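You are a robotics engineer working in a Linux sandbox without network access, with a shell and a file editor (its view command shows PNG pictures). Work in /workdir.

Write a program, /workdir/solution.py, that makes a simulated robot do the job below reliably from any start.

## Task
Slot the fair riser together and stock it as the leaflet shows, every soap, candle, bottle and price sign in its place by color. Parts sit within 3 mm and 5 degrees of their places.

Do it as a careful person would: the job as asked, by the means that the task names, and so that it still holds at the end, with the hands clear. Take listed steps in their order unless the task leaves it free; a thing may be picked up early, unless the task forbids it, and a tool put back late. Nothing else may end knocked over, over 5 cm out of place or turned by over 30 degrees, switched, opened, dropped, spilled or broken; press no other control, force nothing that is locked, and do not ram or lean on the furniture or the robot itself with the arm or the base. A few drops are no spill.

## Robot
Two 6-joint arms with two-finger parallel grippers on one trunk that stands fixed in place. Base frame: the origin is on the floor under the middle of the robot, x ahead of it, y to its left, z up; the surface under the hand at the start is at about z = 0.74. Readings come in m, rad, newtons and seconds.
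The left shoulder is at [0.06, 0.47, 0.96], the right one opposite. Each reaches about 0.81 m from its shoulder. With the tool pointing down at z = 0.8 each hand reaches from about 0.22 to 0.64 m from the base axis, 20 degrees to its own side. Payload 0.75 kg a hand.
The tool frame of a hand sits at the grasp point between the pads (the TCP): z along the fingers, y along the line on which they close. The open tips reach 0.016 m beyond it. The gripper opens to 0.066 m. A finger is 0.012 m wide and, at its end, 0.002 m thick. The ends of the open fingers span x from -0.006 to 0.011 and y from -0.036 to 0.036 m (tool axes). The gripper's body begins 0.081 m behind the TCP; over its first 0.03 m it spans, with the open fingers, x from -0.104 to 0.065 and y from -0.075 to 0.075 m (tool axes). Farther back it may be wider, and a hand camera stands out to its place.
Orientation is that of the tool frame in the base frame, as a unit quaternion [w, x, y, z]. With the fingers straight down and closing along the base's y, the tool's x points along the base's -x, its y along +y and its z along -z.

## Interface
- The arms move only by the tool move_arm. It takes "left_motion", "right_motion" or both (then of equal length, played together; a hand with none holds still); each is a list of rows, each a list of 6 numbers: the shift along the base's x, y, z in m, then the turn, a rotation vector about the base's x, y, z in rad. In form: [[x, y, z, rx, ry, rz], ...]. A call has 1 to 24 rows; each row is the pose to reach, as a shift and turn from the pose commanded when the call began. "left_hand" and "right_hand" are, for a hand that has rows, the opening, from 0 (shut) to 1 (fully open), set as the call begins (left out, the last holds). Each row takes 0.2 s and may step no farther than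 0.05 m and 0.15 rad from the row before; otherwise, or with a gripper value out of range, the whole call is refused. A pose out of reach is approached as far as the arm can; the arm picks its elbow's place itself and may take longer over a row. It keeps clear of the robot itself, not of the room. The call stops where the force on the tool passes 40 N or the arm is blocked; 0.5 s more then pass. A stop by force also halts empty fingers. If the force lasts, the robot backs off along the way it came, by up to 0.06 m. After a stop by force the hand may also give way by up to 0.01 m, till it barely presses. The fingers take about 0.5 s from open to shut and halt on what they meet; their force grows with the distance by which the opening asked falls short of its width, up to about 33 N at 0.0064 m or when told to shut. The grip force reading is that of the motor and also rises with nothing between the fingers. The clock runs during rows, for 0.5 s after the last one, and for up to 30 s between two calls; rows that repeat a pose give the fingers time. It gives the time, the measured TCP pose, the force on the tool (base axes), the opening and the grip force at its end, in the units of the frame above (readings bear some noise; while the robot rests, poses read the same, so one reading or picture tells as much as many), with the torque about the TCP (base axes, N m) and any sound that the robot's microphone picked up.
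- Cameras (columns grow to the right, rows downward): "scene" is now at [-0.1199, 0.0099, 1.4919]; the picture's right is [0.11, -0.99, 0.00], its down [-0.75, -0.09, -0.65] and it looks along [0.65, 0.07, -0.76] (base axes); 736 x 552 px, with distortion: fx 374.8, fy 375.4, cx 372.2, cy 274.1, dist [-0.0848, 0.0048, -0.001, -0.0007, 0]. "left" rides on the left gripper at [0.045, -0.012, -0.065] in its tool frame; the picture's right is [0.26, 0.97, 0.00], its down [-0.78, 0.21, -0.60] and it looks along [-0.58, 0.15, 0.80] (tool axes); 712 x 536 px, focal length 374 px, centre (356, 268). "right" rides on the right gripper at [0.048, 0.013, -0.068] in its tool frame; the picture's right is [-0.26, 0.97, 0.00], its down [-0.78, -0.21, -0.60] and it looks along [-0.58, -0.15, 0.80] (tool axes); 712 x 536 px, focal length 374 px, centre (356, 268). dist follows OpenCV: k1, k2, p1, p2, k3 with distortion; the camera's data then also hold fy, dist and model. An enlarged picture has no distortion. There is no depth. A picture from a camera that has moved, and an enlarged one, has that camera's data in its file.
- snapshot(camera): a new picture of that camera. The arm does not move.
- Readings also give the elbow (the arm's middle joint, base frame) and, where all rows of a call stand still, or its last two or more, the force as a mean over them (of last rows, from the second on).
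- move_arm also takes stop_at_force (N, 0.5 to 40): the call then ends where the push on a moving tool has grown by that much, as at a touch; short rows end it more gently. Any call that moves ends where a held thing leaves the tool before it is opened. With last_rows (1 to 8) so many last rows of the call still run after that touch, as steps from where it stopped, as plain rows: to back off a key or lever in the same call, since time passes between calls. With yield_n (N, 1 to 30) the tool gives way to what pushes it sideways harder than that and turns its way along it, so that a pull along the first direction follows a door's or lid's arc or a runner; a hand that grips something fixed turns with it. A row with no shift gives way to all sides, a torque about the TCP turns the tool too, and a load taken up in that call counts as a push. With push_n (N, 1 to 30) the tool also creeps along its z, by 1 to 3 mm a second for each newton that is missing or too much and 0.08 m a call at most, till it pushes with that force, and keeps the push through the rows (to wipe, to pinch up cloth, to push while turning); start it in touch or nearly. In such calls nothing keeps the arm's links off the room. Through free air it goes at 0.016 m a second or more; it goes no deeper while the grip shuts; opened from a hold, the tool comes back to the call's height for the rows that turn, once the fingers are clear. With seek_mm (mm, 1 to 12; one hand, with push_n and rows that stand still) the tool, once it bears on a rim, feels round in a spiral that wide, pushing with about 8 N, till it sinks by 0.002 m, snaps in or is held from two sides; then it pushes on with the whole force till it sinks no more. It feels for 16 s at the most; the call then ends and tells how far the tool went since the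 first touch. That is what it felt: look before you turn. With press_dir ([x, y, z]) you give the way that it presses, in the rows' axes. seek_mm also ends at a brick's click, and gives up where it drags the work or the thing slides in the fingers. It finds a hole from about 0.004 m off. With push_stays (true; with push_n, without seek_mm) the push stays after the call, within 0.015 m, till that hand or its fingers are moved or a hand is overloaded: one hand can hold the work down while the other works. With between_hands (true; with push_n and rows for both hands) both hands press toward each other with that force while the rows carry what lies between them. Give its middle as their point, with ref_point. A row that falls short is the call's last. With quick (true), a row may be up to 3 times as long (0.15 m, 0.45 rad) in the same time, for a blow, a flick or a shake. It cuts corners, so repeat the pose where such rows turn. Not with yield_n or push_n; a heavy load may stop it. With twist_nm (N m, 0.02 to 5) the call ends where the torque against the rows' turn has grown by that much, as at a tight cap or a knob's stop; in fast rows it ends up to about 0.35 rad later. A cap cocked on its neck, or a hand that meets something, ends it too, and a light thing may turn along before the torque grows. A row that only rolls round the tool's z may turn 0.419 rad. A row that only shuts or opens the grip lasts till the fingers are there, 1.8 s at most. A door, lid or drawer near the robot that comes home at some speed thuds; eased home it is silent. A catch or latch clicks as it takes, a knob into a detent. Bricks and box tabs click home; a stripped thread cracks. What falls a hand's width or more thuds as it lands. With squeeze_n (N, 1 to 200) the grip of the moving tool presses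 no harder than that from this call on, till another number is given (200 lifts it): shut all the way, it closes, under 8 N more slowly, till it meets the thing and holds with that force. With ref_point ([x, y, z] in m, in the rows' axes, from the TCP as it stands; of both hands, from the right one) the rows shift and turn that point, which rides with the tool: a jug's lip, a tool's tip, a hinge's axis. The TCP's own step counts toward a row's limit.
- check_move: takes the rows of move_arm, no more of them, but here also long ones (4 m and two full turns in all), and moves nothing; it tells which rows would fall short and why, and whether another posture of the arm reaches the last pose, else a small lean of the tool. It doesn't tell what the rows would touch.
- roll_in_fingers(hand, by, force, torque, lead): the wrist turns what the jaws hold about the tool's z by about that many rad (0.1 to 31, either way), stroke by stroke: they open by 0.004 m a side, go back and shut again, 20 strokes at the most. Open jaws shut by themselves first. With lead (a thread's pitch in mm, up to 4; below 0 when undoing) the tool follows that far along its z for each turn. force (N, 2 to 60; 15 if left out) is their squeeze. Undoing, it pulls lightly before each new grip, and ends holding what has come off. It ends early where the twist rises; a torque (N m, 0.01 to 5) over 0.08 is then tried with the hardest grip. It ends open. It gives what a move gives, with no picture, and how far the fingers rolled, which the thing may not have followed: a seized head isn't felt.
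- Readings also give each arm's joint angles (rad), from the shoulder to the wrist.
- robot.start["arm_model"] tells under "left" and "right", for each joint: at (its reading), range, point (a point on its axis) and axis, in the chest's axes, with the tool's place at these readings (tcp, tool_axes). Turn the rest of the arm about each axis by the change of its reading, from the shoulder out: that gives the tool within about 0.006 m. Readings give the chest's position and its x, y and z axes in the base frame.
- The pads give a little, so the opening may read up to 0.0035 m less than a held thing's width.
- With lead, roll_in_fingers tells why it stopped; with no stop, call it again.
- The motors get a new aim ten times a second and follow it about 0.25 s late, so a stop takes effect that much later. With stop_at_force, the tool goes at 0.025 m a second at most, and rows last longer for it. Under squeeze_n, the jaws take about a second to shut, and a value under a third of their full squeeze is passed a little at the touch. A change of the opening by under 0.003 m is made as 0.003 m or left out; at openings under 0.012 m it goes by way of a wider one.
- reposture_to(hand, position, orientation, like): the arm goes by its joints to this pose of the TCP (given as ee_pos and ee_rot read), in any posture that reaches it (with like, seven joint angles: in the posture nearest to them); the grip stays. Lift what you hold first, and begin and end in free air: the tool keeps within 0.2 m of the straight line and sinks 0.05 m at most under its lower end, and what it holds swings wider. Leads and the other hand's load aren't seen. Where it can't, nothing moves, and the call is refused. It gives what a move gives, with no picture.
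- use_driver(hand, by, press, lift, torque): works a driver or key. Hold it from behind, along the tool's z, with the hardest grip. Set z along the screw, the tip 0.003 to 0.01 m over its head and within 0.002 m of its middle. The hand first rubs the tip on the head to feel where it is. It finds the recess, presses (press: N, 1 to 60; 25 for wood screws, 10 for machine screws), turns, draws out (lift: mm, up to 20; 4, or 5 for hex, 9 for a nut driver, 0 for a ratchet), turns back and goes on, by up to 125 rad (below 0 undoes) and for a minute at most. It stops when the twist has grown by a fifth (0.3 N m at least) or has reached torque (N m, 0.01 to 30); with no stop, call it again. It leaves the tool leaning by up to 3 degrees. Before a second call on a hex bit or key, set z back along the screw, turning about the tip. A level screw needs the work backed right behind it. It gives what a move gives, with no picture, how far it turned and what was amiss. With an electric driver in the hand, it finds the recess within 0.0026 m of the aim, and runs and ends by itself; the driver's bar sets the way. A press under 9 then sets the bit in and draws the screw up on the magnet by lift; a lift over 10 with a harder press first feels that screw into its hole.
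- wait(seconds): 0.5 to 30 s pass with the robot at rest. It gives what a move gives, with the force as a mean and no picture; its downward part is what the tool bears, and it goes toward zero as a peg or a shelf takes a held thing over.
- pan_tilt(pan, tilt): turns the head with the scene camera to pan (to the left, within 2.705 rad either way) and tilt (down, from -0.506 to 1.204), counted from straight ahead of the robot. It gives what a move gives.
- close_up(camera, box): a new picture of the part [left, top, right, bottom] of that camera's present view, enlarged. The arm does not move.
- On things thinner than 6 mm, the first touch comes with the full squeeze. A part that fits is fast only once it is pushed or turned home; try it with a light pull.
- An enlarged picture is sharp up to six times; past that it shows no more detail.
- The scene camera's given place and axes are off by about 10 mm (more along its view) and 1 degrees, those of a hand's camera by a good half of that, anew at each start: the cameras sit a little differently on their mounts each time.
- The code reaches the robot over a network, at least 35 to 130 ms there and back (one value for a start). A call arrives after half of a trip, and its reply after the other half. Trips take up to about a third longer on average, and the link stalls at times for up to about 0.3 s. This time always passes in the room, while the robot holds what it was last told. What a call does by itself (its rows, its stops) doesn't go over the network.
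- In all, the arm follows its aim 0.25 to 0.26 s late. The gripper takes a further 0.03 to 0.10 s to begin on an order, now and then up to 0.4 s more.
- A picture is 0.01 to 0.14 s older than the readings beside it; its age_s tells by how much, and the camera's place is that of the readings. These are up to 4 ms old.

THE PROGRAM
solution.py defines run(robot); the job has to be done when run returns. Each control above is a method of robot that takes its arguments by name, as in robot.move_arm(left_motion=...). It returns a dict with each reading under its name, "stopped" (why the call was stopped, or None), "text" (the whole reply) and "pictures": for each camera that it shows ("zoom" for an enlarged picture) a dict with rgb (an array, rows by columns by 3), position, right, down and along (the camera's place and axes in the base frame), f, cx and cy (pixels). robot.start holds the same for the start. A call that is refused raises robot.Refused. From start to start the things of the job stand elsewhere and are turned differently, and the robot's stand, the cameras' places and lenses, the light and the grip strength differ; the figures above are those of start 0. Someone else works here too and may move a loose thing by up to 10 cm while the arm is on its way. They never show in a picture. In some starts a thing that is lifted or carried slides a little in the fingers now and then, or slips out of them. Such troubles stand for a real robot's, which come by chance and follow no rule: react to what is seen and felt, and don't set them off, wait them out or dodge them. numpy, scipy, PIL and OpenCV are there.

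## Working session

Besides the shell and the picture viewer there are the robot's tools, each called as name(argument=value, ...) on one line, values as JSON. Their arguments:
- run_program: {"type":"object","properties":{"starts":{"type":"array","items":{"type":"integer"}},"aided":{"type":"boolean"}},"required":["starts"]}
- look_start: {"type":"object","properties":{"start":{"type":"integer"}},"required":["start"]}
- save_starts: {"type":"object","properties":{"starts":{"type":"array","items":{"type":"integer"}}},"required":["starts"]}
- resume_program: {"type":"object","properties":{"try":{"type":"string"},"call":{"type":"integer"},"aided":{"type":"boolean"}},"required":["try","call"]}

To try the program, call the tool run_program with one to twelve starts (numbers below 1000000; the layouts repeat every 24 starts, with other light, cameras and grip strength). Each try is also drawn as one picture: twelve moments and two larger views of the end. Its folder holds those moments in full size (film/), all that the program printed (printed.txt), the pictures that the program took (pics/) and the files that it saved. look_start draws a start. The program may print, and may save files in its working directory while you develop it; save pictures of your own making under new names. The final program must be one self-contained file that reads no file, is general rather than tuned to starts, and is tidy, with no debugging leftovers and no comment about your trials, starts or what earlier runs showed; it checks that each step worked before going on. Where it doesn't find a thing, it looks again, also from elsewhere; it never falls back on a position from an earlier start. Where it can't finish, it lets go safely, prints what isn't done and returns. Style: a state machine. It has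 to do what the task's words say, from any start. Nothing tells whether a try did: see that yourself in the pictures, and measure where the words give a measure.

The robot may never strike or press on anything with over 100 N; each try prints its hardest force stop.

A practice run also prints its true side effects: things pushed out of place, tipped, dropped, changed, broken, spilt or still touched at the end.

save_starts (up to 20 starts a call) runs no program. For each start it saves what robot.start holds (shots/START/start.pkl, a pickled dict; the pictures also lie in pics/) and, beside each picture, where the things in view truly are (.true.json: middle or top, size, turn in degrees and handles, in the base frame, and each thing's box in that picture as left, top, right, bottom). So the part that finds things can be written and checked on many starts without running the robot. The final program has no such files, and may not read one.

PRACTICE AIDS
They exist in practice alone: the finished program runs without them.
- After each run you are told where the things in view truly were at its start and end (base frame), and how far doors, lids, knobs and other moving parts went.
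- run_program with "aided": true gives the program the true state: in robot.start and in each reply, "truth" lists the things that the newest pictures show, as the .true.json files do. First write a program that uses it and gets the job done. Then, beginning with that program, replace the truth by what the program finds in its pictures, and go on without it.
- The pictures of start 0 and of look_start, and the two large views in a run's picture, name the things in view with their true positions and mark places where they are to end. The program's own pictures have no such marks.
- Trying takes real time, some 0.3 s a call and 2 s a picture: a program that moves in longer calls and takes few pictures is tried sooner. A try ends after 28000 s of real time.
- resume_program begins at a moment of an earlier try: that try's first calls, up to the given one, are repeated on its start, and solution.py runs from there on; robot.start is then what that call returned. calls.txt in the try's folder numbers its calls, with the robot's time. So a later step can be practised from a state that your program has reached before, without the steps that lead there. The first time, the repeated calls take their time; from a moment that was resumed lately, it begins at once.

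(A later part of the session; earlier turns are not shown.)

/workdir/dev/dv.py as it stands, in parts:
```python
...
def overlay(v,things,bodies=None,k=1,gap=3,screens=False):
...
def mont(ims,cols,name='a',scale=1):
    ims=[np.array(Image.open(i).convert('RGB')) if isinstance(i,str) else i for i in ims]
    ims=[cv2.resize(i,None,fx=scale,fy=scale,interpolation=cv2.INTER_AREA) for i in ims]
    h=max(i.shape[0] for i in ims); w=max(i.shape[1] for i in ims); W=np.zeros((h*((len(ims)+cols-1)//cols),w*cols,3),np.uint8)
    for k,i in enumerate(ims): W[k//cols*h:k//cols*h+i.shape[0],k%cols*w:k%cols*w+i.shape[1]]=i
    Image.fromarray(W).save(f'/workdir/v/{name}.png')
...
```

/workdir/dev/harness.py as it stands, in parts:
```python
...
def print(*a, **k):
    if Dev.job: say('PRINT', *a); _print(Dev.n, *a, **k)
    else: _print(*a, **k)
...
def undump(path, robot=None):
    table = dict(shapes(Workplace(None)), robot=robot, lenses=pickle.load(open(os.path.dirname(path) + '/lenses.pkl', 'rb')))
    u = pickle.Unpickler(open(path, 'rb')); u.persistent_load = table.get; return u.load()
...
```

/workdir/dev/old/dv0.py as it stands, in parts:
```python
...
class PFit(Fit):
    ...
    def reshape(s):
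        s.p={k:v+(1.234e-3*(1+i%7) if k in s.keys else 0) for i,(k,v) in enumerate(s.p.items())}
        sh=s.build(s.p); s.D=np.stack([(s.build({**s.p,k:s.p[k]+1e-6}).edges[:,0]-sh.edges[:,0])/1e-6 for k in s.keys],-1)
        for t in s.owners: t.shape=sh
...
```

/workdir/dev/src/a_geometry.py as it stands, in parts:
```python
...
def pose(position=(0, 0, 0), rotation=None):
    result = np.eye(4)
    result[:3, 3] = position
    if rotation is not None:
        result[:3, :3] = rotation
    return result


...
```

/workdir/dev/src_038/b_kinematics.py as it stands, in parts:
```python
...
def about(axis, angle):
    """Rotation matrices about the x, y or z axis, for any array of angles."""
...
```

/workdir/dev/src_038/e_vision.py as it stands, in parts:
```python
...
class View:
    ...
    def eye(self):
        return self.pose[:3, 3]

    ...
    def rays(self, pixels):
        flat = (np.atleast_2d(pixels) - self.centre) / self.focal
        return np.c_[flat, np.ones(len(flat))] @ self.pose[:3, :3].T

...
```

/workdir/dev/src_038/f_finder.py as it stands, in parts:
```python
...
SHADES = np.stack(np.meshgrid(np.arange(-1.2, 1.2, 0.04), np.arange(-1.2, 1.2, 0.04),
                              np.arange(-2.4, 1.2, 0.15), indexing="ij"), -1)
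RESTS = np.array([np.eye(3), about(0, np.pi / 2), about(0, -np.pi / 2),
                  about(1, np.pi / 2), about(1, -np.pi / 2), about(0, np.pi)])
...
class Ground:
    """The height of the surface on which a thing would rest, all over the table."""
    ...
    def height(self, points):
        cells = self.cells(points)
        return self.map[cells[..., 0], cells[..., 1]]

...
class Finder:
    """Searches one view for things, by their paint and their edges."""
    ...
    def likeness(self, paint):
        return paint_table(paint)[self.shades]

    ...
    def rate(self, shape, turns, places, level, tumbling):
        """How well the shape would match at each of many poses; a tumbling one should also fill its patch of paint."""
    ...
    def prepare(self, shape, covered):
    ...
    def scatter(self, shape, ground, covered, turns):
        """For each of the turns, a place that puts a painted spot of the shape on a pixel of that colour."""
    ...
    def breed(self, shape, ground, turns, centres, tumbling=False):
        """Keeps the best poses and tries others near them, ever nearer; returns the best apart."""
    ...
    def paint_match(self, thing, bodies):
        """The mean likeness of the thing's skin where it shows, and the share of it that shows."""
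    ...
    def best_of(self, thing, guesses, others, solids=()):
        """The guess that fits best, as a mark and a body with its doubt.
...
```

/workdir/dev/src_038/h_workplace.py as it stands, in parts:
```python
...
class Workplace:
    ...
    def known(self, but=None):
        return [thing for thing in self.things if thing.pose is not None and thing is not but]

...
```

View /workdir/v/a.png

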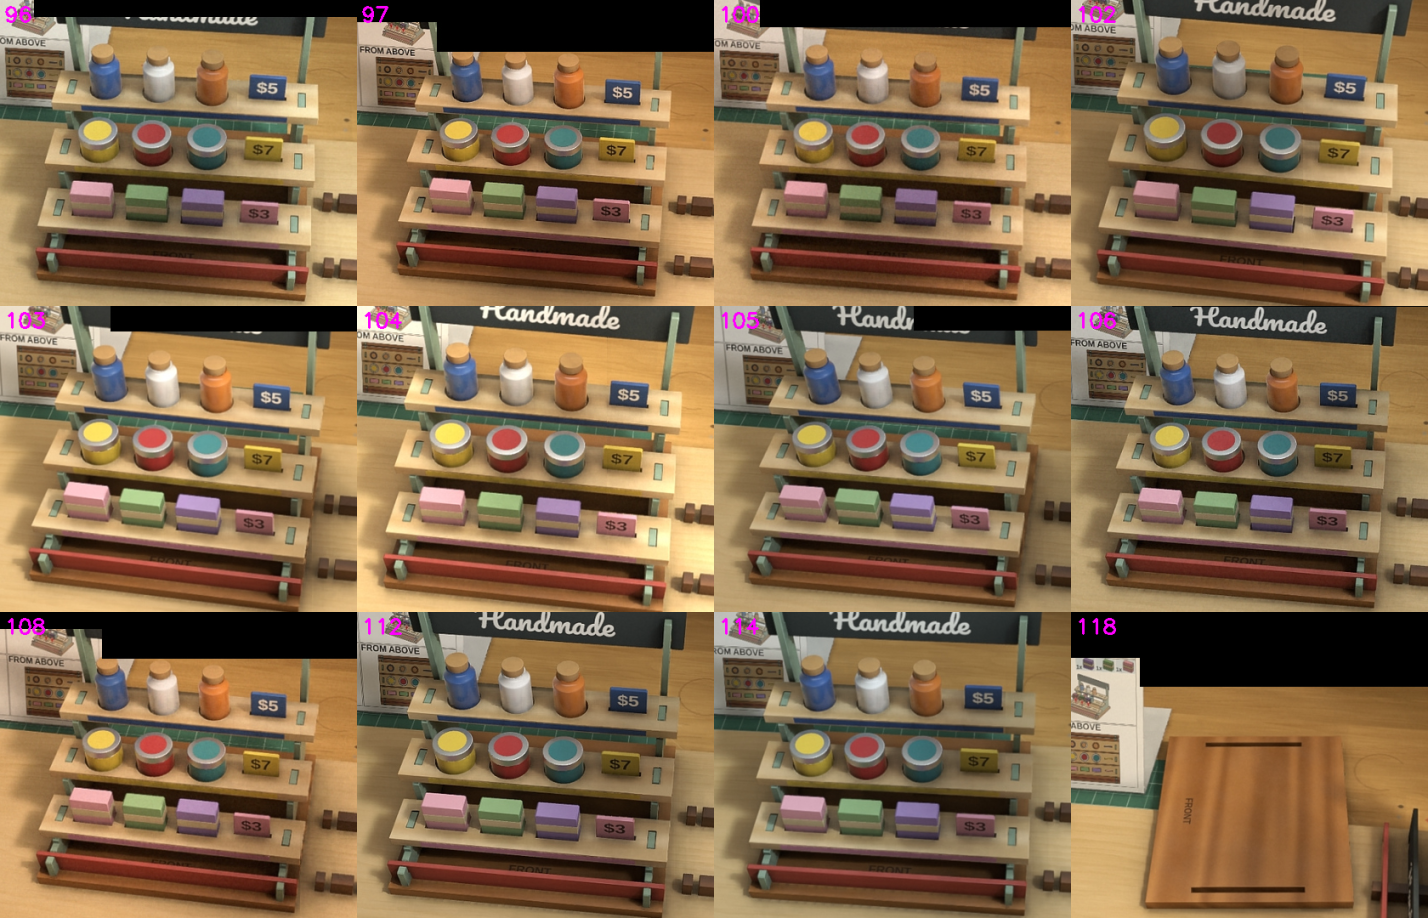

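```bash
cd /workdir/dev; cat t37.py; cat t43.py; cat dv.py; ls ../runs/038_start118 | grep seek | head -30
```

```text
from dv import *
def seekcase(run,n):
    w,views,things,k=undump('/workdir/runs/%s/k%04d.pkl'%(run,n)); v=views[0]; v.rgb=cv2.imdecode(v.rgb,1); return w,v,things,k
def low(w,t):
    p=apply(t.pose,t.shape.probes); return (p[:,2]-Ground(w.bench,w.known(but=t)).height(p)).min()*1e3
if sys.argv[0].endswith('t37.py'):
  for a in sys.argv[2:]:
    run,n=a.split(':'); w,v,things,k=seekcase(run,int(n)); t=[t for t in things if t.name==sys.argv[1]][0]
    w.seek(v,things,**k); print(a,'%.2f'%t.mark,t.pose is not None and ((t.centre*1e3).round(1),t.pose[:3,2],'low %.1f'%low(w,t),np.sqrt(np.diag(t.doubt))/np.repeat([MM,DEG],3)))
# crop round a thing in saved seek pictures: t43.py name run:n ...
from dv import *
ims=[]
for a in sys.argv[2:]:
    run,n=a.split(':'); w,views,things,k=undump('/workdir/runs/%s/k%04d.pkl'%(run,int(n))); v=views[0]; v.rgb=cv2.imdecode(v.rgb,1)
    t=[t for t in w.things if t.name==sys.argv[1]][0]; c=w.seat_of(t)[:3,3] if os.environ.get('SEAT') or t.pose is None else t.centre
    u,z=v.project(c[None]); u=u[0].astype(int); r=int(float(os.environ.get('R',0.07))*v.focal/z[0])
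    im=np.pad(v.rgb,((900,900),(900,900),(0,0)))[u[1]+900-r:u[1]+900+r,u[0]+900-r:u[0]+900+r]
    im=cv2.resize(im,(380,380),interpolation=cv2.INTER_CUBIC); cv2.putText(im,a[9:],(5,25),0,0.8,(255,0,255),2); ims.append(im)
mont(ims,3)
import os
os.environ.setdefault('OPENBLAS_NUM_THREADS','1')
import sys,glob,pickle,json,time
from PIL import Image
__name__='sol'; CFG={}
for f in sorted(glob.glob('/workdir/dev/src/*.py'))+(['/workdir/dev/harness.py']): exec(compile(open(f).read().replace('state = state()','state = self.enter(state)').split('@wrap(Rig')[0],f,'exec'))
sys.modules['sol']=types.ModuleType('sol'); sys.modules['sol'].__dict__.update(globals())
campose=camera_pose
def load(run): return pickle.load(open(f'/workdir/runs/{run}/log.pkl','rb'))
def state(run,n,at='*'): return undump(sorted(glob.glob('/workdir/runs/%s/s%04d_%s.pkl'%(run,n,at)),key=os.path.getmtime)[0])[0]
def fitcase(run,n):
    w,views,loose,a,k=undump('/workdir/runs/%s/f%04d.pkl'%(run,n))
    for v in views: v.rgb=cv2.imdecode(v.rgb,1)
    return w,views,loose,a,k
def overlay(v,things,bodies=None,k=1,gap=3,screens=False):
    im=cv2.resize(v.rgb,None,fx=k,fy=k,interpolation=cv2.INTER_CUBIC)
    for t in things:
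        i=visible_edges(v,t,things if bodies is None else bodies,gap)
        for u,kd in zip((v.project(apply(t.pose,t.shape.edges[i,0]))[0]+0.5)*k-0.5,t.shape.edge_kind[i]): cv2.circle(im,(int(round(u[0])),int(round(u[1]))),0 if k<2 else 1,(255,0,255) if kd!=INNER else (0,0,255),-1)
    for b in v.screens if screens else ():
        for s in b.shape.solids:
            u,z=v.project(apply(b.pose,s.corners))
            if z.min()>0.005: cv2.polylines(im,[cv2.convexHull((u*k).astype(np.int32))],True,(0,255,0),1)
    return im
def mont(ims,cols,name='a',scale=1):
    ims=[np.array(Image.open(i).convert('RGB')) if isinstance(i,str) else i for i in ims]
    ims=[cv2.resize(i,None,fx=scale,fy=scale,interpolation=cv2.INTER_AREA) for i in ims]
    h=max(i.shape[0] for i in ims); w=max(i.shape[1] for i in ims); W=np.zeros((h*((len(ims)+cols-1)//cols),w*cols,3),np.uint8)
    for k,i in enumerate(ims): W[k//cols*h:k//cols*h+i.shape[0],k%cols*w:k%cols*w+i.shape[1]]=i
    Image.fromarray(W).save(f'/workdir/v/{name}.png')
def truth(st):
    th={}
    for t in json.load(open(f'/workdir/shots/{st%24}/pics/000_scene.true.json'))['things']: th.setdefault(t['name'],[]).append(t)
    return th
def dstitch(pics,f=900,size=(1560,640),aim=(0.47,0.13,0.77)):
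    eye=np.array(pics[0]['position']); z=unit(np.array(aim)-eye); T=frame(eye,z,np.cross(z,-LEFT))
    K=np.array([[f,0,size[0]/2-.5],[0,f,size[1]/2-.5],[0,0,1]]); out=np.zeros((size[1],size[0],3),np.uint8)
    for p in pics:
        Kp=np.array([[p['f'],0,p['cx']-.5],[0,p['f'],p['cy']-.5],[0,0,1]]); H=Kp@campose(p)[:3,:3].T@T[:3,:3]@np.linalg.inv(K)
        cv2.warpPerspective(p['rgb'],H,size,out,cv2.INTER_LINEAR|cv2.WARP_INVERSE_MAP,cv2.BORDER_TRANSPARENT)
    return View(dict(rgb=out,f=f,cx=size[0]/2,cy=size[1]/2),T)
SURV=[1,2,5,6,7,9,12,14,17,19,22,23]
def pano(st):
    _,p=load(f'012_start{st}'); return dstitch([p['t%d'%i] for i in range(4)]),p
def holdtxt(t, h): return 'at %s z %s y %s' % ((apply(h.tools[0], PINCH_POINT) * 1e3).round(0), h.tools[0][:3, 2], h.tools[0][:3, 1])
Thing.brought=True
o0007_seek.jpg
o0008_seek.jpg
o0010_seek.jpg
o0012_seek.jpg
o0013_seek.jpg
o0022_seek.jpg
o0025_seek.jpg
o0043_seek.jpg
o0046_seek.jpg
o0064_seek.jpg
o0067_seek.jpg
o0086_seek.jpg
o0088_seek.jpg
o0106_seek.jpg
o0109_seek.jpg
o0112_seek.jpg
o0116_seek.jpg
o0119_seek.jpg
o0122_seek.jpg
o0126_seek.jpg
o0129_seek.jpg
o0133_seek.jpg
o0135_seek.jpg
o0138_seek.jpg
o0142_seek.jpg
o0145_seek.jpg
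o0149_seek.jpg
```

```bash
cd /workdir/dev; grep -n "orange" ../runs/038_start118/log.txt | cut -c1-170 | head -50
```

```text
136:[ 109   213] APPROACH orange bottle left at [ 0.  0. 33.] z [ 0.97  0.   -0.26] y [0. 1. 0.] cpu 56
140:[ 112   220] PRINT approach: the orange bottle is not where it was
141:[ 112   220] RECOVER orange bottle left  cpu 58
142:[ 112   220] REVIEW orange bottle left  cpu 58
146:[ 116   228] CHOOSE orange bottle left  cpu 61
153:[ 119   236] APPROACH orange bottle left at [ 0.  0. 33.] z [ 0.    0.97 -0.26] y [ 1. -0.  0.] cpu 63
157:[ 122   242] PRINT approach: the orange bottle is not where it was
158:[ 122   242] RECOVER orange bottle left  cpu 66
159:[ 122   242] REVIEW orange bottle left  cpu 66
163:[ 126   249] CHOOSE orange bottle left  cpu 70
183:[ 135   269] APPROACH orange bottle left at [ 0.  0. 24.] z [ 0.    0.87 -0.5 ] y [-1.  0.  0.] cpu 77
187:[ 138   275] PRINT approach: the orange bottle is not where it was
188:[ 138   275] RECOVER orange bottle left  cpu 79
189:[ 138   275] REVIEW orange bottle left  cpu 79
193:[ 142   281] CHOOSE orange bottle left  cpu 83
208:[ 149   293] PRINT Not done: base, left side, right side, soap shelf, candle shelf, bottle shelf, header, rail, blue bottle, white bottle, orange bottle, yellow candl
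```

```bash
cd /workdir/dev; sed -n 1,30p ../runs/038_start118/log.txt | cut -c1-420; echo ...; sed -n 122,210p ../runs/038_start118/log.txt | cut -c1-190
```

```text
[   0     0] SURVEY    cpu 1
[   7     4]   seek ba 0.64 lesi 0.63 risi 0.58 sosh 0.84 cash 0.63 bosh 0.84 he 0.44 ra 0.54 blbo 0.11 LY whbo 0.56 orbo 0.19 LY yeca 0.31 reca 0.32 teca 0.71 piso 0.53 grso 0.70 puso 0.73 blsi 0.37 yesi 0.49 pisi 0.51
[   7     4] CALIBRATE    cpu 24
[   8     4]   observe 0.2s q0.75 n1 l:0.81/261 left(-3.0 1.8 1.2 |-1.5 -1.0 2.6) base(0.8 -0.3 -0.1 |0.1 0.0 0.2)
[   8     4]   seek orbo 0.27 LY MOVED 162
[   9    32]    move l 1 (1.4 -0.7 1.5 |0.2 -0.4 -0.1) F [1.9, 0.4, 5.2] w 65.9
[  10    32]   observe 0.2s q0.75 n1 l:0.86/329 left(-2.6 1.9 -1.0 |0.5 0.4 0.1) base(-0.7 -0.0 -0.1 |0.1 0.0 -0.1)
[  10    32]   seek orbo 0.30 LY MOVED 167
[  10    32]    letters FLIP
[  11    36]    move l 1 (-0.7 2.5 -1.0 |0.2 0.3 0.0) F [-9.7, 4.5, -2.7] w 65.9
[  12    36]   observe 0.1s q0.75 n1 l:0.82/558 left(-0.1 0.7 0.5 |0.1 0.3 -0.2) base(-0.1 0.1 -0.2 |-0.0 0.1 0.0)
[  12    36]   seek orbo 0.30 LY MOVED 172
[  13    36]   observe 0.2s q0.75 n1 r:0.85/238 right(-0.4 6.2 -2.5 |2.8 3.5 0.2) base(-0.0 0.2 0.3 |-0.1 -0.0 -0.0)
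[  13    36]   seek blbo 0.37 MOVED 18 orbo 0.35 LY MOVED 234
[  13    36]    letters FLIP
[  14    42]    move l 1 (-1.2 -1.8 -1.9 |-0.1 0.3 -0.3) F [1.5, -1.1, -5.1] w 65.9
[  15    44]    move r 1 (-1.7 -0.6 0.4 |-0.3 0.1 0.0) F [-2.5, -1.7, 3.0] w 65.9
[  16    44]   observe 0.2s q0.75 n1 r:0.80/418 right(4.1 -0.6 2.0 |0.3 0.0 -0.3)
[  17    47]    move r 1 (2.7 -2.9 -0.1 |0.3 0.0 -0.2) F [-12.1, -7.2, -3.1] w 65.9
[  18    47]   observe 0.1s q0.75 n1 r:0.80/225 
[  18    47] REVIEW    cpu 31
[  19    49]    move r 1 (-0.2 2.5 1.7 |0.2 -0.0 0.2) F [7.3, 5.8, 7.2] w 65.9
[  22    49]   observe 0.1s q0.75 n1 S:0.82/1131 
[  22    49]   seek orbo 0.28 LY MOVED 94
[  22    49] CHOOSE    cpu 34
[  22    49] PLAN base   cpu 34
[  22    49] APPROACH bottle shelf left at [ 0.  0. 15.] z [ 0.  0. -1.] y [1. 0. 0.] cpu 35
[  23    58]    move l 1 (0.5 1.5 -0.4 |-0.3 -0.2 0.0) F [1.1, 1.0, 3.7] w 65.9
[  25    59]   observe FAILED [0.13 0.14 0.14 0.1  0.1  0.1  0.14 0.13 0.13 0.13 0.14 0.26]
[  25    59]   seek bosh 0.71 MOVED 31
...
[  98   196]    move l 5 (-0.4 1.5 1.5 |-0.0 -0.2 0.2) F [2.8, -0.3, 3.1] w 18.8
[  99   198]    move l 5 (-0.0 0.7 -0.4 |-0.1 -0.4 0.1) F [1.8, 0.5, 3.6] w 18.8
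[ 100   201]    nudge -11.6 (0.0 -0.9 -8.3 |0.0 0.0 0.0) F [1.5, -0.4, 11.1]
[ 102   205]    move l 9 (-0.8 -0.2 -0.4 |-0.0 0.4 0.0) F [-0.8, 0.3, -6.3] w 26.8
[ 102   205] REVIEW purple soap left  cpu 53
[ 103   208]    move l 1 (-3.0 1.8 0.4 |0.1 0.4 0.1) F [0.4, -0.1, -7.0] w 26.8
[ 106   208]   observe 0.1s q0.75 n1 S:0.81/1000 
[ 106   208] CHOOSE purple soap left  cpu 55
[ 106   208] LOCATE base left  cpu 55
[ 107   212]    move l 1 (-0.9 -1.9 -2.3 |-0.1 0.0 -0.2) F [1.8, -1.3, 4.4] w 26.8
[ 109   213]   observe 0.1s q0.75 n1 l:0.76/51 left(0.4 -0.2 1.0 |-0.0 -0.2 -0.1)
[ 109   213]   seek ba 0.29
[ 109   213]   observe 0.1s q0.77 n1 l:0.80/121 key 0.82/70 base(0.1 0.0 0.0 |-0.0 -0.0 0.0)
[ 109   213] PLAN base left  cpu 56
[ 109   213] APPROACH orange bottle left at [ 0.  0. 33.] z [ 0.97  0.   -0.26] y [0. 1. 0.] cpu 56
[ 110   219]    move l 1 (-1.5 0.2 -3.0 |0.1 0.3 -0.1) F [-15.7, 7.8, 1.8] w 65.7
[ 112   220]   observe FAILED [0.12 0.13 0.17 0.15 0.18 0.12 0.13 0.13 0.17 0.17 0.18 0.29]
[ 112   220]   seek orbo 0.00 GONE
[ 112   220] PRINT approach: the orange bottle is not where it was
[ 112   220] RECOVER orange bottle left  cpu 58
[ 112   220] REVIEW orange bottle left  cpu 58
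[ 113   228]    move l 3 (-1.6 -1.4 2.4 |0.0 -0.4 0.1) F [6.3, -2.3, 5.4] w 49.8
[ 116   228]   observe 0.1s q0.75 n1 S:0.81/891 
[ 116   228]   seek ba 0.71 orbo 0.26 LY
[ 116   228] CHOOSE orange bottle left  cpu 61
[ 116   228] LOCATE base left  cpu 61
[ 117   234]    move l 1 (0.1 0.6 1.3 |0.3 -0.0 -0.2) F [1.6, -1.2, 4.8] w 49.8
[ 119   236]   observe 0.1s q0.75 n1 l:0.80/56 
[ 119   236]   seek ba 0.34
[ 119   236]   observe 0.1s q0.79 n1 l:0.82/135 key 0.83/79 base(-0.1 -0.0 0.0 |0.0 -0.0 -0.0)
[ 119   236] PLAN base left  cpu 62
[ 119   236] APPROACH orange bottle left at [ 0.  0. 33.] z [ 0.    0.97 -0.26] y [ 1. -0.  0.] cpu 63
[ 120   241]    move l 1 (-0.5 0.7 -4.3 |-0.1 0.4 -0.0) F [-16.3, 8.2, 0.6] w 65.7
[ 122   242]   observe FAILED [0.07 0.08 0.21 0.15 0.2  0.18 0.07 0.09 0.09 0.09 0.09 0.05]
[ 122   242]   seek orbo 0.00 GONE
[ 122   242] PRINT approach: the orange bottle is not where it was
[ 122   242] RECOVER orange bottle left  cpu 66
[ 122   242] REVIEW orange bottle left  cpu 66
[ 123   249]    move l 1 (0.0 -0.1 -0.0 |0.1 0.0 -0.1) F [7.6, -2.1, 5.0] w 49.8
[ 126   249]   observe 0.1s q0.75 n1 S:0.82/998 base(-0.5 -1.2 -0.5 |0.0 -0.1 -0.0)
[ 126   249]   seek blbo 0.12 orbo 0.29 LY
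[ 126   249] CHOOSE orange bottle left  cpu 70
[ 126   249] LOCATE base left  cpu 70
[ 127   256]    move l 1 (-0.1 -1.9 1.9 |-0.2 0.1 -0.1) F [-9.3, 7.8, 0.2] w 49.8
[ 129   257]   observe 0.1s q0.75 n1 l:0.77/53 left(-0.1 -0.1 -0.3 |-0.0 0.1 0.1)
[ 129   257]   seek ba 0.23
[ 129   257]   observe 0.1s q0.77 n1 l:0.78/125 key 0.78/73 base(-0.0 -0.0 -0.0 |-0.0 0.0 0.0)
[ 129   257] PLAN base left  cpu 71
[ 129   257] PRINT plan: no way to take the base
[ 129   257] RECOVER base left  cpu 71
[ 129   257] REVIEW base left  cpu 71
[ 130   261]    move l 1 (-0.1 -0.5 1.8 |-0.0 -0.0 0.3) F [6.9, -2.5, 6.0] w 65.7
[ 133   261]   observe 0.1s q0.75 n1 S:0.81/884 
[ 133   261]   seek ba 0.71 blbo 0.15 LY MOVED 13
[ 133   261] CHOOSE base left  cpu 75
[ 133   261] LOCATE base left  cpu 75
[ 134   269]    move l 1 (1.9 3.1 -1.1 |0.3 -0.1 0.2) F [0.4, 0.7, 3.7] w 65.7
[ 135   269]   observe FAILED [0.19 0.19 0.19 0.19 0.19 0.19 0.21 0.21 0.21 0.21 0.21 0.21]
[ 135   269]   seek ba 0.35
[ 135   269]   observe 0.1s q0.68 n1 l:0.80/75 key 0.81/73 base(0.2 0.4 0.2 |0.1 -0.1 0.1) left(0.6 0.3 -0.1 |-0.0 -0.0 0.1)
[ 135   269] PLAN base left  cpu 77
[ 135   269] APPROACH orange bottle left at [ 0.  0. 24.] z [ 0.    0.87 -0.5 ] y [-1.  0.  0.] cpu 77
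[ 136   274]    move l 3 (-1.7 2.5 -2.9 |-0.1 0.2 0.0) F [-17.3, 9.3, 0.4] w 65.7
[ 138   275]   observe FAILED [0.11 0.12 0.13 0.15 0.33 0.29 0.11 0.12 0.12 0.12 0.12 0.11]
[ 138   275]   seek orbo 0.00 GONE
[ 138   275] PRINT approach: the orange bottle is not where it was
[ 138   275] RECOVER orange bottle left  cpu 79
[ 138   275] REVIEW orange bottle left  cpu 79
[ 139   281]    move l 3 (1.6 0.4 2.1 |-0.1 -0.1 0.1) F [7.9, -2.4, 5.9] w 49.8
[ 142   281]   observe 0.1s q0.75 n1 S:0.82/999 base(-0.1 -1.7 -0.1 |-0.1 -0.2 -0.1)
[ 142   281]   seek orbo 0.30 LY
[ 142   281] CHOOSE orange bottle left  cpu 83
[ 142   281] LOCATE base left  cpu 83
[ 143   288]    move l 1 (-2.0 -0.3 -0.1 |-0.2 -0.2 0.1) F [1.1, 0.0, 5.4] w 49.8
[ 145   289]   observe 0.1s q0.75 n1 l:0.82/9 
[ 145   289]   seek ba 0.50
[ 145   289]   observe 0.1s q0.77 n1 l:0.85/109 key 0.85/100 base(-0.0 -0.1 0.1 |0.0 0.0 0.0)
[ 145   289] PLAN base left  cpu 84
[ 145   289] PRINT plan: no way to take the base
[ 145   289] RECOVER base left  cpu 84
[ 145   289] REVIEW base left  cpu 84
[ 146   293]    move l 1 (-0.8 0.9 0.1 |0.2 0.2 0.0) F [-0.6, 0.8, -6.5] w 65.7
[ 149   293]   observe 0.1s q0.75 n1 S:0.82/995 base(0.1 -0.9 -0.4 |-0.0 0.1 -0.0)
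[ 149   293]   seek orbo 0.30 LY MOVED 9
[ 149   293] CHOOSE base left  cpu 88
[ 149   293] REPORT base left  cpu 88
[ 149   293] PRINT Not done: base, left side, right side, soap shelf, candle shelf, bottle shelf, header, rail, blue bottle, white bottle, orange bottle, yellow candle, red candle, teal cand
[ 149   293] END cpu 88
```

```bash
cd /workdir/dev; python - <<'E'
from dv import *
mont(['/workdir/runs/038_start118/o0007_seek.jpg','/workdir/runs/038_start118/o0116_seek.jpg'],1)
E
```

```text
(no output)
```

View /workdir/v/a.png

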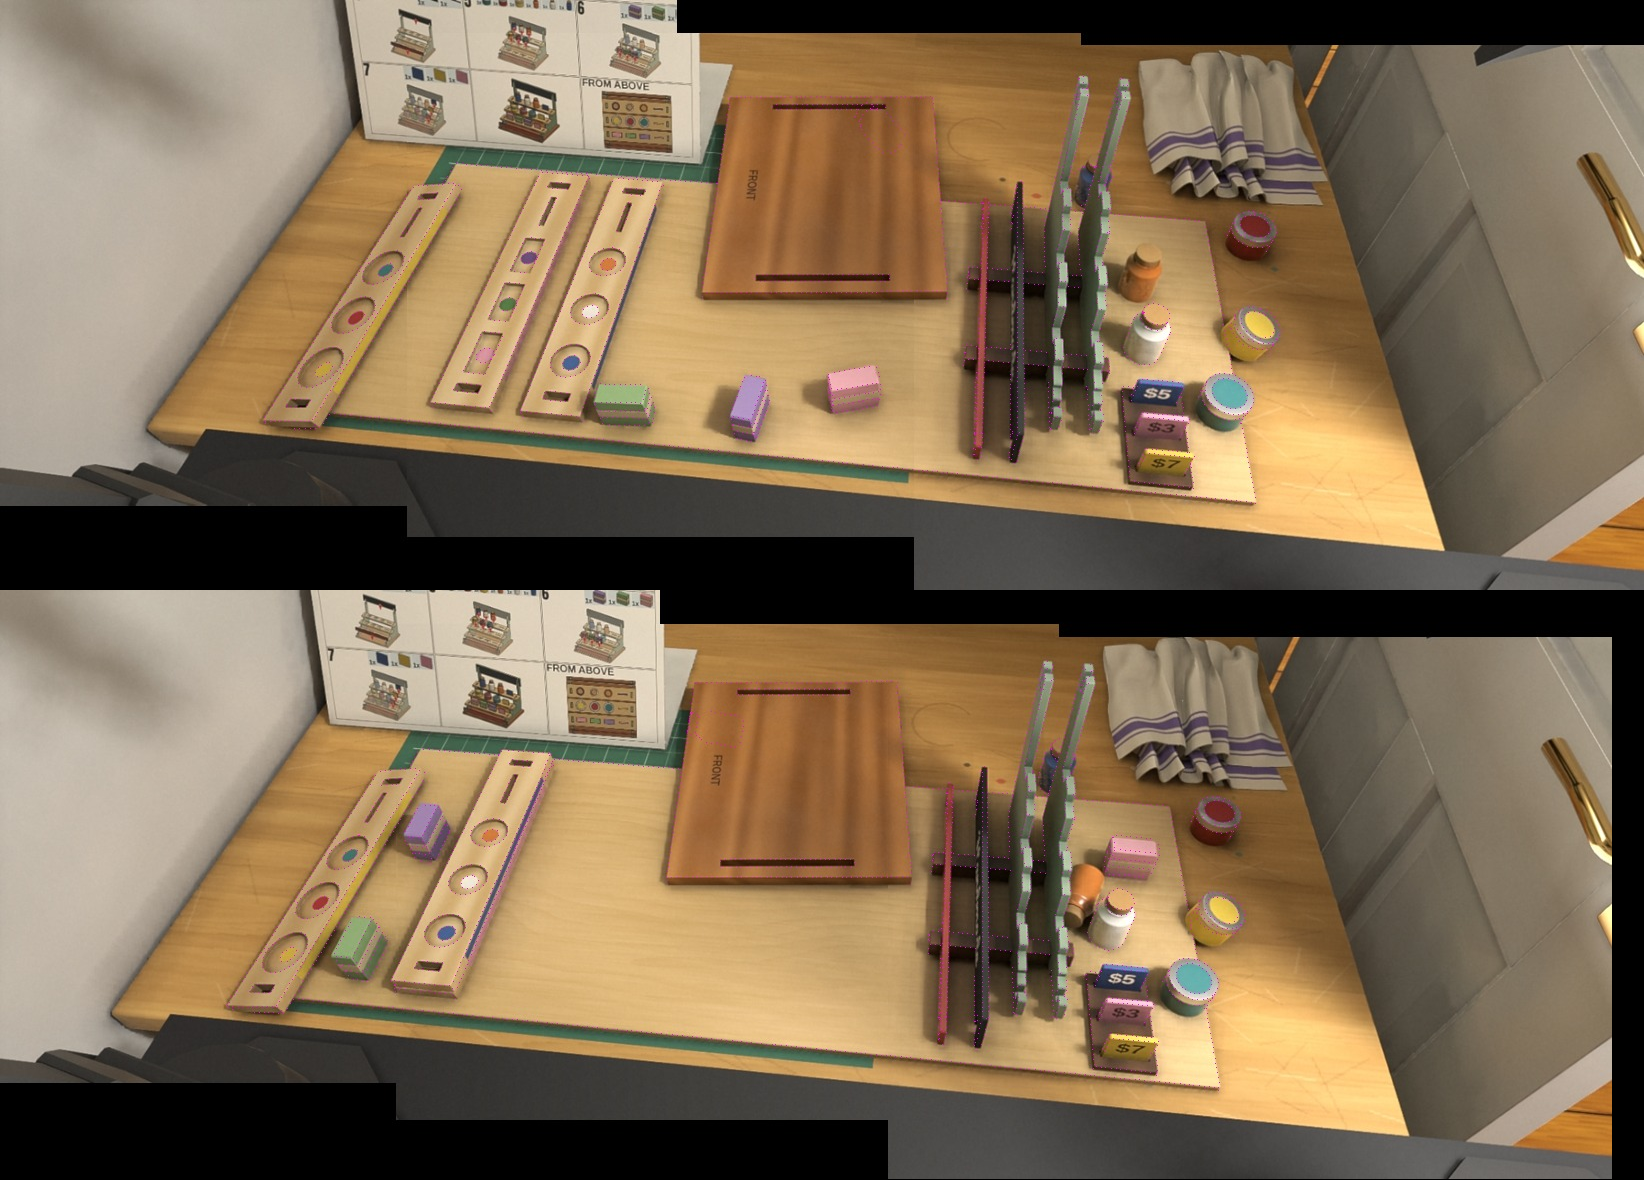

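```bash
cd /workdir/dev; cat src/e_vision.py; grep -n "def bottle_shape" -A22 src/d_parts.py; grep -n "def base_shape" -A16 src/d_parts.py
```

```text
# ---------------------------------------------------------------- fitting shapes to pictures

class View:
    """One picture with the pose of its camera; `screens` are the parts of the robot as they stood."""

    def __init__(self, picture, eye_pose, screens=(), arm=None):
        self.rgb = picture["rgb"]
        self.focal = float(picture["f"])
        self.centre = np.array([picture["cx"], picture["cy"]]) - 0.5
        self.size = np.array(self.rgb.shape[1::-1])
        self.pose, self.screens, self.arm = eye_pose, list(screens), arm

    @cached_property
    def smooth(self):
        return cv2.GaussianBlur(self.rgb.astype(np.float32), (0, 0), 0.7)

    @cached_property
    def usable(self):
        """The pixels that lie well inside the picture; a stitched one has black gaps."""
        filled = cv2.dilate(self.rgb.max(2), np.ones((5, 5)))
        return cv2.erode(filled, np.ones((15, 15)), borderValue=0) > 0

    @property
    def eye(self):
        return self.pose[:3, 3]

    def project(self, points):
        seen = apply(inverse(self.pose), points)
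        return seen[..., :2] / np.maximum(seen[..., 2:], 1e-4) * self.focal + self.centre, seen[..., 2]

    def rays(self, pixels):
        flat = (np.atleast_2d(pixels) - self.centre) / self.focal
        return np.c_[flat, np.ones(len(flat))] @ self.pose[:3, :3].T

    def inside(self, pixels, depth):
        columns, rows = np.clip(pixels, 0, self.size - 1).astype(int).T
        return (depth > 0.02) & self.usable[rows, columns]

    def shows(self, points, bodies):
        return self.inside(*self.project(points)) & ~hidden(self.eye, points, bodies + self.screens)


def sample(image, pixels):
    """The image's values at an array of pixel rows."""
    return cv2.remap(image, pixels.astype(np.float32), None, cv2.INTER_LINEAR)


def hidden(eye, points, bodies):
    """Which points the bodies hide from the eye."""
    result = np.zeros(len(points), bool)
    if not len(points):
        return result
    rays = points - eye
    lengths = np.linalg.norm(rays, axis=1)
    for body in bodies:
        to_centre = body.centre - eye
        nearest = np.clip(rays @ to_centre / lengths, 0, lengths)
        passing = to_centre @ to_centre - 2 * nearest * (rays @ to_centre) / lengths + nearest ** 2
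        index = np.nonzero((passing < body.shape.radius ** 2) & ~result)[0]
        if len(index):
            start, local = apply(inverse(body.pose), eye), rays[index] @ body.pose[:3, :3]
            for solid in body.shape.solids:
                result[index] |= solid.crossed(start, local)
    return result


def facing(shape, eyes, index=slice(None)):
    """Which edge samples would show from eyes in the shape's frame, if nothing hid them."""
    edges, kind = shape.edges[index], shape.edge_kind[index]
    a, b = (eyes @ edges[:, i].T > (edges[:, i] * edges[:, 0]).sum(1) for i in (2, 3))
    return np.where(kind == OUTLINE, a ^ b, np.where(kind == SHARP, a | b, a & b))


def visible_edges(view, thing, bodies, gap):
    """Edge samples that show in the view, about `gap` pixels apart."""
    index = np.nonzero(facing(thing.shape, apply(inverse(thing.pose), view.eye)))[0]
    edges = thing.shape.edges[index]
    pixels, depth = view.project(apply(thing.pose, edges[:, 0]))
    onward = view.project(apply(thing.pose, edges[:, 0] + edges[:, 1] * Shape.EDGE_STEP * MM))[0]
    step = np.minimum(np.linalg.norm(onward - pixels, axis=1), gap) * view.inside(pixels, depth)
    index = index[np.diff(np.floor(np.cumsum(step) / gap), prepend=0) > 0]
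    probes = apply(thing.pose, thing.shape.edges[index, 4])
    return index[~hidden(view.eye, probes, bodies + view.screens)]


def edge_peaks(view, pixels, tangents, normals, reach, count=5):
    """The strongest steps of colour across each edge sample: their offsets and weights."""
    steps = np.arange(-reach - 2, reach + 3, dtype=np.float32)
    across = pixels[:, None] + steps[:, None] * normals[:, None]
    profile = sum(sample(view.smooth, np.clip(across + along * tangents[:, None], 0, view.size - 1))
                  for along in (-2, 0, 2)) / 3
    slope = np.linalg.norm(profile[:, 2:] - profile[:, :-2], axis=2) / 2
    before, at, after = slope[:, :-2], slope[:, 1:-1], slope[:, 2:]
    offset = steps[2:-2] + np.clip((before - after) / np.minimum(2 * (before - 2 * at + after), -1e-6), -.5, .5)
    weight = np.where((at >= before) & (at > after), at * at / (at * at + 25), 0)
    best = np.argsort(-weight, axis=1)[:, :count]
    return np.take_along_axis(offset, best, 1), np.take_along_axis(weight, best, 1)


class Unknown:
    """A rigid motion to be found, shared by views and things, with its expected covariance."""

    def __init__(self, members, pivot, covariance):
        self.members = list(members)
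        self.pivot = np.array(pivot, float)
        self.prior = self.covariance = covariance
        self.root = np.linalg.cholesky(covariance)
        self.state = np.zeros(6)

    def move(self, step):
        change = self.root @ step
        motion = twist(change, self.pivot)
        self.pivot, self.state = self.pivot + change[:3], self.state + step
        for member in self.members:
            member.pose = motion @ member.pose

    def effect(self, points, directions):
        """How far the points move along the directions for each unit of the state."""
        return np.c_[directions, np.cross(points - self.pivot, directions)] @ self.root


class Fit:
    """Moves the unknowns till the things' edges lie on the edges in the views."""

    def __init__(self, views, things, bodies, unknowns, seed=0):
        self.views, self.things, self.bodies, self.unknowns = views, things, bodies, unknowns
        self.random = np.random.default_rng(seed)
        self.seen = {}
        rows = self.measure(2, 8)[0]
        for i, unknown in enumerate(unknowns):
            spread = np.linalg.norm(rows[:, 6 * i:6 * i + 6], axis=1)
            reach = min(2.5 * np.percentile(spread[spread > 0], 75), 90) if spread.any() else 0
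            while reach > 7:
                self.search(i, int(reach))
                self.seen = {}
                reach /= 2.5
        for reach, widths in ((8, (3, 2.5, 2, 1.5)), (5, (1.5, 1.2, 1, 1)), (4, (1, .8, .8))):
            self.descend(reach, widths)
            self.seen = {} if reach == 8 else self.seen
        for i, unknown in enumerate(unknowns):
            unknown.covariance = unknown.root @ self.covariance[6 * i:6 * i + 6, 6 * i:6 * i + 6] @ unknown.root.T

    def measure(self, reach, gap, only=None):
        """For every edge sample: its motion in pixels per unknown, and the edges found near it."""
        rows, offsets, weights = [np.zeros((0, 6 * len(self.unknowns)))], [np.zeros((0, 5))], [np.zeros((0, 5))]
        trust, slack, self.groups = [np.zeros(0)], [np.zeros(0)], []
        for view, thing in itertools.product(self.views, self.things):
            if only and (thing in only.members) == (view in only.members):
                continue
            if (view, thing, gap) not in self.seen:
                self.seen[view, thing, gap] = visible_edges(view, thing, self.bodies, gap)
            index = self.seen[view, thing, gap]
            if not len(index):
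                continue
            edges = thing.shape.edges[index]
            points = apply(thing.pose, edges[:, 0])
            pixels, depth = view.project(points)
            tangents = view.project(apply(thing.pose, edges[:, 0] + 1e-4 * edges[:, 1]))[0] - pixels
            tangents /= np.linalg.norm(tangents, axis=1)[:, None] + 1e-12
            normals = np.c_[-tangents[:, 1], tangents[:, 0]]
            gain = np.c_[normals * view.focal, -(normals * (pixels - view.centre)).sum(1)]
            gain = gain / depth[:, None] @ view.pose[:3, :3].T
            offset, weight = edge_peaks(view, pixels, tangents, normals, reach)
            signs = [(thing in u.members) - (view in u.members) for u in self.unknowns]
            rows.append(np.hstack([sign * u.effect(points, gain) if sign else np.zeros((len(index), 6))
                                   for sign, u in zip(signs, self.unknowns)]))
            offsets.append(offset)
            weights.append(weight)
            trust.append(thing.shape.edge_trust[index])
            slack.append(0.2 * MM * view.focal / depth)
            self.groups.append((view, thing, len(index)))
        self.trust, self.slack = np.concatenate(trust), np.concatenate(slack)
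        return np.vstack(rows), np.vstack(offsets), np.vstack(weights)

    def search(self, i, reach, tries=1200):
        """A random search over one unknown's linearised motion, narrowing round by round."""
        unknown = self.unknowns[i]
        rows, offsets, weights = self.measure(reach, 8, unknown)
        if not len(rows):
            return
        some = self.random.permutation(len(rows))[:300]
        rows, offsets = rows[some, 6 * i:6 * i + 6], offsets[some]
        weights = weights[some] * self.trust[some, None] / self.trust[some].mean()
        steps, mean, spread = np.arange(-reach, reach + 1), np.zeros(6), np.eye(6)
        for width in np.geomspace(max(reach / 5, 1.5), max(reach / 20, 1.2), 6):
            gain = (weights[..., None] * np.exp(-0.5 * ((steps - offsets[..., None]) / width) ** 2)).max(1)
            gain -= gain.mean(1, keepdims=True)
            gain[:, [0, -1]] = 0
            root = np.linalg.cholesky(spread + 1e-9 * np.eye(6))
            trials = np.vstack([mean, mean + self.random.standard_normal((tries, 6)) @ root.T])
            column = np.clip(np.rint(trials @ rows.T).astype(int) + reach, 0, 2 * reach)
            score = gain[np.arange(len(rows)), column].mean(1) - 0.002 * ((trials + unknown.state) ** 2).sum(1)
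            best = trials[np.argsort(-score)[:tries // 40]]
            mean, spread = best[:8].mean(0), 1.5 * np.cov(best.T)
        unknown.move(mean)

    def descend(self, reach, widths):
        """Reweighted least squares on the nearest strong edge of each sample."""
        rows, offsets, weights = self.measure(reach, 5)
        state = np.concatenate([u.state for u in self.unknowns])
        step, every = np.zeros(len(state)), np.arange(len(rows))
        for width in widths:
            errors = offsets - (rows @ step)[:, None]
            matches = weights * np.exp(-0.5 * errors ** 2 / (width ** 2 + self.slack[:, None] ** 2))
            best = matches.argmax(1)
            self.match = matches[every, best]
            weighted = rows.T * (self.match * self.trust / (2 + 4 * self.slack ** 2))
            self.covariance = np.linalg.inv(weighted @ rows + np.eye(len(step)))
            step = step + self.covariance @ (weighted @ errors[every, best] - step - state)
        for unknown, part in zip(self.unknowns, step.reshape(-1, 6)):
            unknown.move(part)

    def score(self, things=None, view=None):
        """The share of the visible edges that were found, and how many samples that rests on."""
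        chosen = np.concatenate([np.zeros(0)] + [np.full(n, (things is None or t in things) and view in (None, v))
                                                 for v, t, n in self.groups]) * self.trust
        return (chosen * self.match).sum() / max(chosen.sum(), 8), chosen.sum()

    def quality(self, keys):
        """The worst score of the key things or of the rest in any view; what hardly shows counts little."""
        rest = [thing for thing in self.things if thing not in keys]
        scores = [self.score(group, view) for group in (keys, rest) for view in self.views]
        return min([(share * count + 0.75 * 15) / (count + 15) for share, count in scores] + [self.score(keys or None)[0]])
160:def bottle_shape(colour):
161-    shape = Shape()
162-    shape.lathe([(0, 0, False), (16.5, 0, False), (18, 1.5, False), (18, 41.5, False), (16, 45.5, False),
163-                 (13, 48.5, False), (11.9, 52, True), (12.5, 61.6, True), (0, 61.6, False)])
164-    shape.drum((18.4, 0), (18.4, 42), (13, 49))
165-    shape.drum((12.3, 49), (12.7, 61.6))
166-    shape.coat(colour, lambda x, y, z: z < 47)
167-    shape.pinch([(0, 0, 33), (0, 0, 24), (0, 0, 11)], LEFT, 36)
168-    shape.rests = (0.6, 0.1, 0.1, 0.1, 0.1, 0)
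169-    shape.stands_alone = True
170-    return shape
171-
172-
173-def hand_shape(side):
174-    """The gripper's body, its two cameras and the wrist, in the tool frame."""
175-    shape = Shape()
176-    shape.solid(-22, 22, -75, 75, -104, -81)
177-    shape.solid(-31, 31, -40, 40, -104, -81)
178-    shape.solid(-42, 14, -19, 19, -140, -104)
179-    shape.solid(-75, -40, -19, 19, -141, -120)
180-    shape.solid(-116, -68, -24, 24, -143, -102)
181-    shape.solid(31, 67, -17 + 12 * MIRROR[side], 17 + 12 * MIRROR[side], -102, -75)
182-    shape.drum((35, -200), (35, -140))
51:def base_shape():
52-    shape = Shape()
53-    shape.block(-127.5, 127.5, -155, 155, 0, 14)
54-    shape.coat("cherry")
55-    for y in (-136, 136):
56-        shape.rim(-73.1, 68.1, y - 4.6, y + 4.6, 14)
57-        shape.patch("slot", (-65, 60, y - 2, y + 2, 14, 14), UP)
58-    shape.wall([(x, y, 14) for x in (0, -52, 47) for y in (-147.8, 147.8)], LEFT, 14.4)
59-    shape.rests = (1, 0, 0, 0, 0, 0)
60-    shape.bears_things = True
61-    return shape
62-
63-
64-def side_shape():
65-    top = [-125, 36, -114.6, 23, -107.4, 36]
66-    for x, z in STEPS.values():
67-        top += [x - 32, z, x - 12, z + 12, x + 12, z]
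```

```bash
cd /workdir/dev; cat > t48.py <<'E'
from dv import *
def seekcase(run,n):
    w,views,things,k=undump('/workdir/runs/%s/k%04d.pkl'%(run,n)); v=views[0]; v.rgb=cv2.imdecode(v.rgb,1); return w,v,things,k
w,v,things,k=seekcase('038_start118',22)
t=[t for t in w.things if t.name=='orange bottle'][0]
f=Finder(v,w.bench,w.room,w.known())
ims=[v.rgb[60:420,650:1330]]
for p in ('orange','cherry'):
    ims.append(np.dstack([(f.likeness(p)*255).astype(np.uint8)]*3)[60:420,650:1330])
mont(ims,2)
S=SHADES.reshape(-1,3)
for name,(x0,x1,y0,y1) in dict(bottle=(1112,1130,270,292),base=(760,900,130,260)).items():
    s=S[f.shades[y0:y1,x0:x1]].reshape(-1,3); print(name,np.percentile(s,(10,50,90),axis=0).round(2).T.tolist())
print(v.rgb.shape)
E
python t48.py
```

```text
bottle [[0.0, 0.04, 0.32], [-0.32, -0.04, 0.04], [-0.3, -0.0, -0.0]]
base [[0.2, 0.24, 0.24], [-0.24, -0.16, -0.12], [-0.6, -0.45, -0.3]]
(589, 1612, 3)
```

View /workdir/v/a.png

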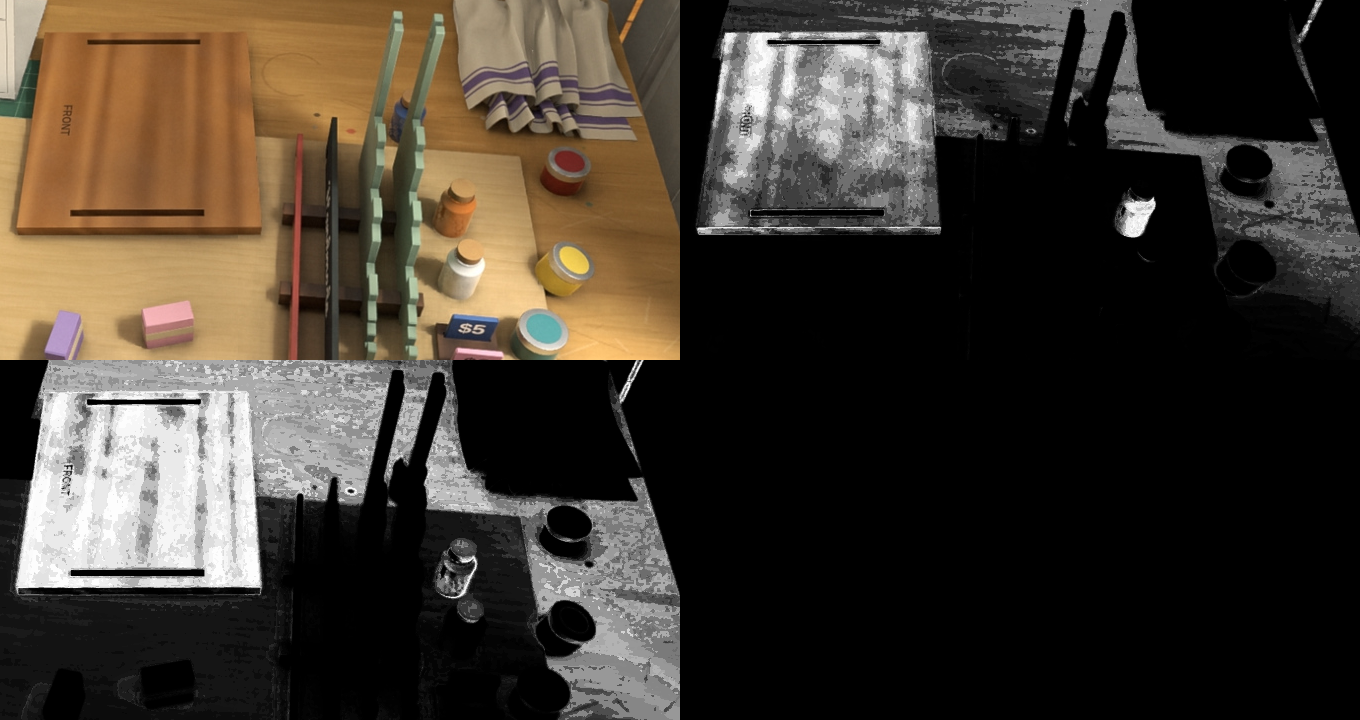

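```bash
cd /workdir/dev; cat > t48.py <<'E'
from dv import *
def seekcase(run,n):
    w,views,things,k=undump('/workdir/runs/%s/k%04d.pkl'%(run,n)); v=views[0]; v.rgb=cv2.imdecode(v.rgb,1); return w,v,things,k
w,v,things,k=seekcase('038_start118',22)
t=[t for t in w.things if t.name=='orange bottle'][0]
f=Finder(v,w.bench,w.room,w.known())
others=w.known(but=t)
ray=v.rays([[650+450,60+225]])[0]; p=v.eye+ray*(0.749-v.eye[2])/ray[2]; print(p)
ims=[]
m,b=f.best_of(t,[pose(p)],others,others+[w.room]); print(m,b.pose[:3,3], f.paint_match(b,others))
ims.append(overlay(v,[b],k=3)[660:960,3150:3450])
shape=t.shape; ground=Ground(w.bench,others)
covered=f.covered([o for o in others if not o.shape.bears_things]+v.screens+[w.room]); f.prepare(shape,covered)
print('rate true',[f.rate(shape,b.pose[None,:3,:3],b.pose[None,:3,3],l,False) for l in range(3)], ground.height(b.centre))
count=int(5000+50000*shape.radius)
for rep in range(3):
    turns=about(2,f.random.uniform(0,2*np.pi,count))@RESTS[f.random.choice(6,count,p=shape.rests)]
    c=f.scatter(shape,ground,covered,turns); print('near',(np.linalg.norm(c-b.centre,axis=1)<0.015).sum())
    gs=f.breed(shape,ground.height,turns,c)
    for g in gs:
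        m2,b2=f.best_of(t,[g],others,others+[w.room])
        print((g[:3,3]*1e3).round(),g[2,2].round(1),[f.rate(shape,g[None,:3,:3],g[None,:3,3],l,False).round(2) for l in range(3)],round(m2,2))
ims.append(np.dstack([covered*255]*3).astype(np.uint8)[60:420,650:1330])
mont(ims,2)
E
python t48.py
```

```text
[ 0.48 -0.2   0.75]
0.3939893360562388 [ 0.48 -0.2   0.75] (np.float64(0.6417521975672422), np.float64(1.0))
rate true [array([0.34]), array([0.4]), array([0.43])] 0.749
near 35
[623. 208. 781.] 0.0 [array([0.76]), array([0.71]), array([0.67])] 0.13
[595. 205. 781.] 0.0 [array([0.78]), array([0.72]), array([0.67])] 0.15
[665. 211. 781.] 0.0 [array([0.7]), array([0.68]), array([0.66])] 0.13
[616. 244. 781.] 0.0 [array([0.67]), array([0.63]), array([0.59])] 0.1
[657. 247. 781.] 0.0 [array([0.59]), array([0.61]), array([0.58])] 0.16
near 39
[596. 206. 781.] 0.0 [array([0.78]), array([0.73]), array([0.67])] 0.15
[636. 220. 781.] 0.0 [array([0.69]), array([0.69]), array([0.66])] 0.1
[663. 211. 781.] 0.0 [array([0.64]), array([0.62]), array([0.6])] 0.17
[511. 201. 781.] 0.0 [array([0.64]), array([0.59]), array([0.53])] 0.13
[569. 201. 781.] 0.0 [array([0.64]), array([0.57]), array([0.53])] 0.12
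near 36
[596. 205. 781.] 0.0 [array([0.78]), array([0.73]), array([0.67])] 0.15
[622. 207. 781.] 0.0 [array([0.76]), array([0.71]), array([0.67])] 0.14
[663. 211. 781.] 0.0 [array([0.71]), array([0.69]), array([0.67])] 0.15
[632. 236. 781.] 0.0 [array([0.56]), array([0.61]), array([0.58])] 0.2
[615. 243. 781.] 0.0 [array([0.63]), array([0.6]), array([0.57])] 0.12
[652. 246. 781.] 0.0 [array([0.6]), array([0.6]), array([0.57])] 0.12
```

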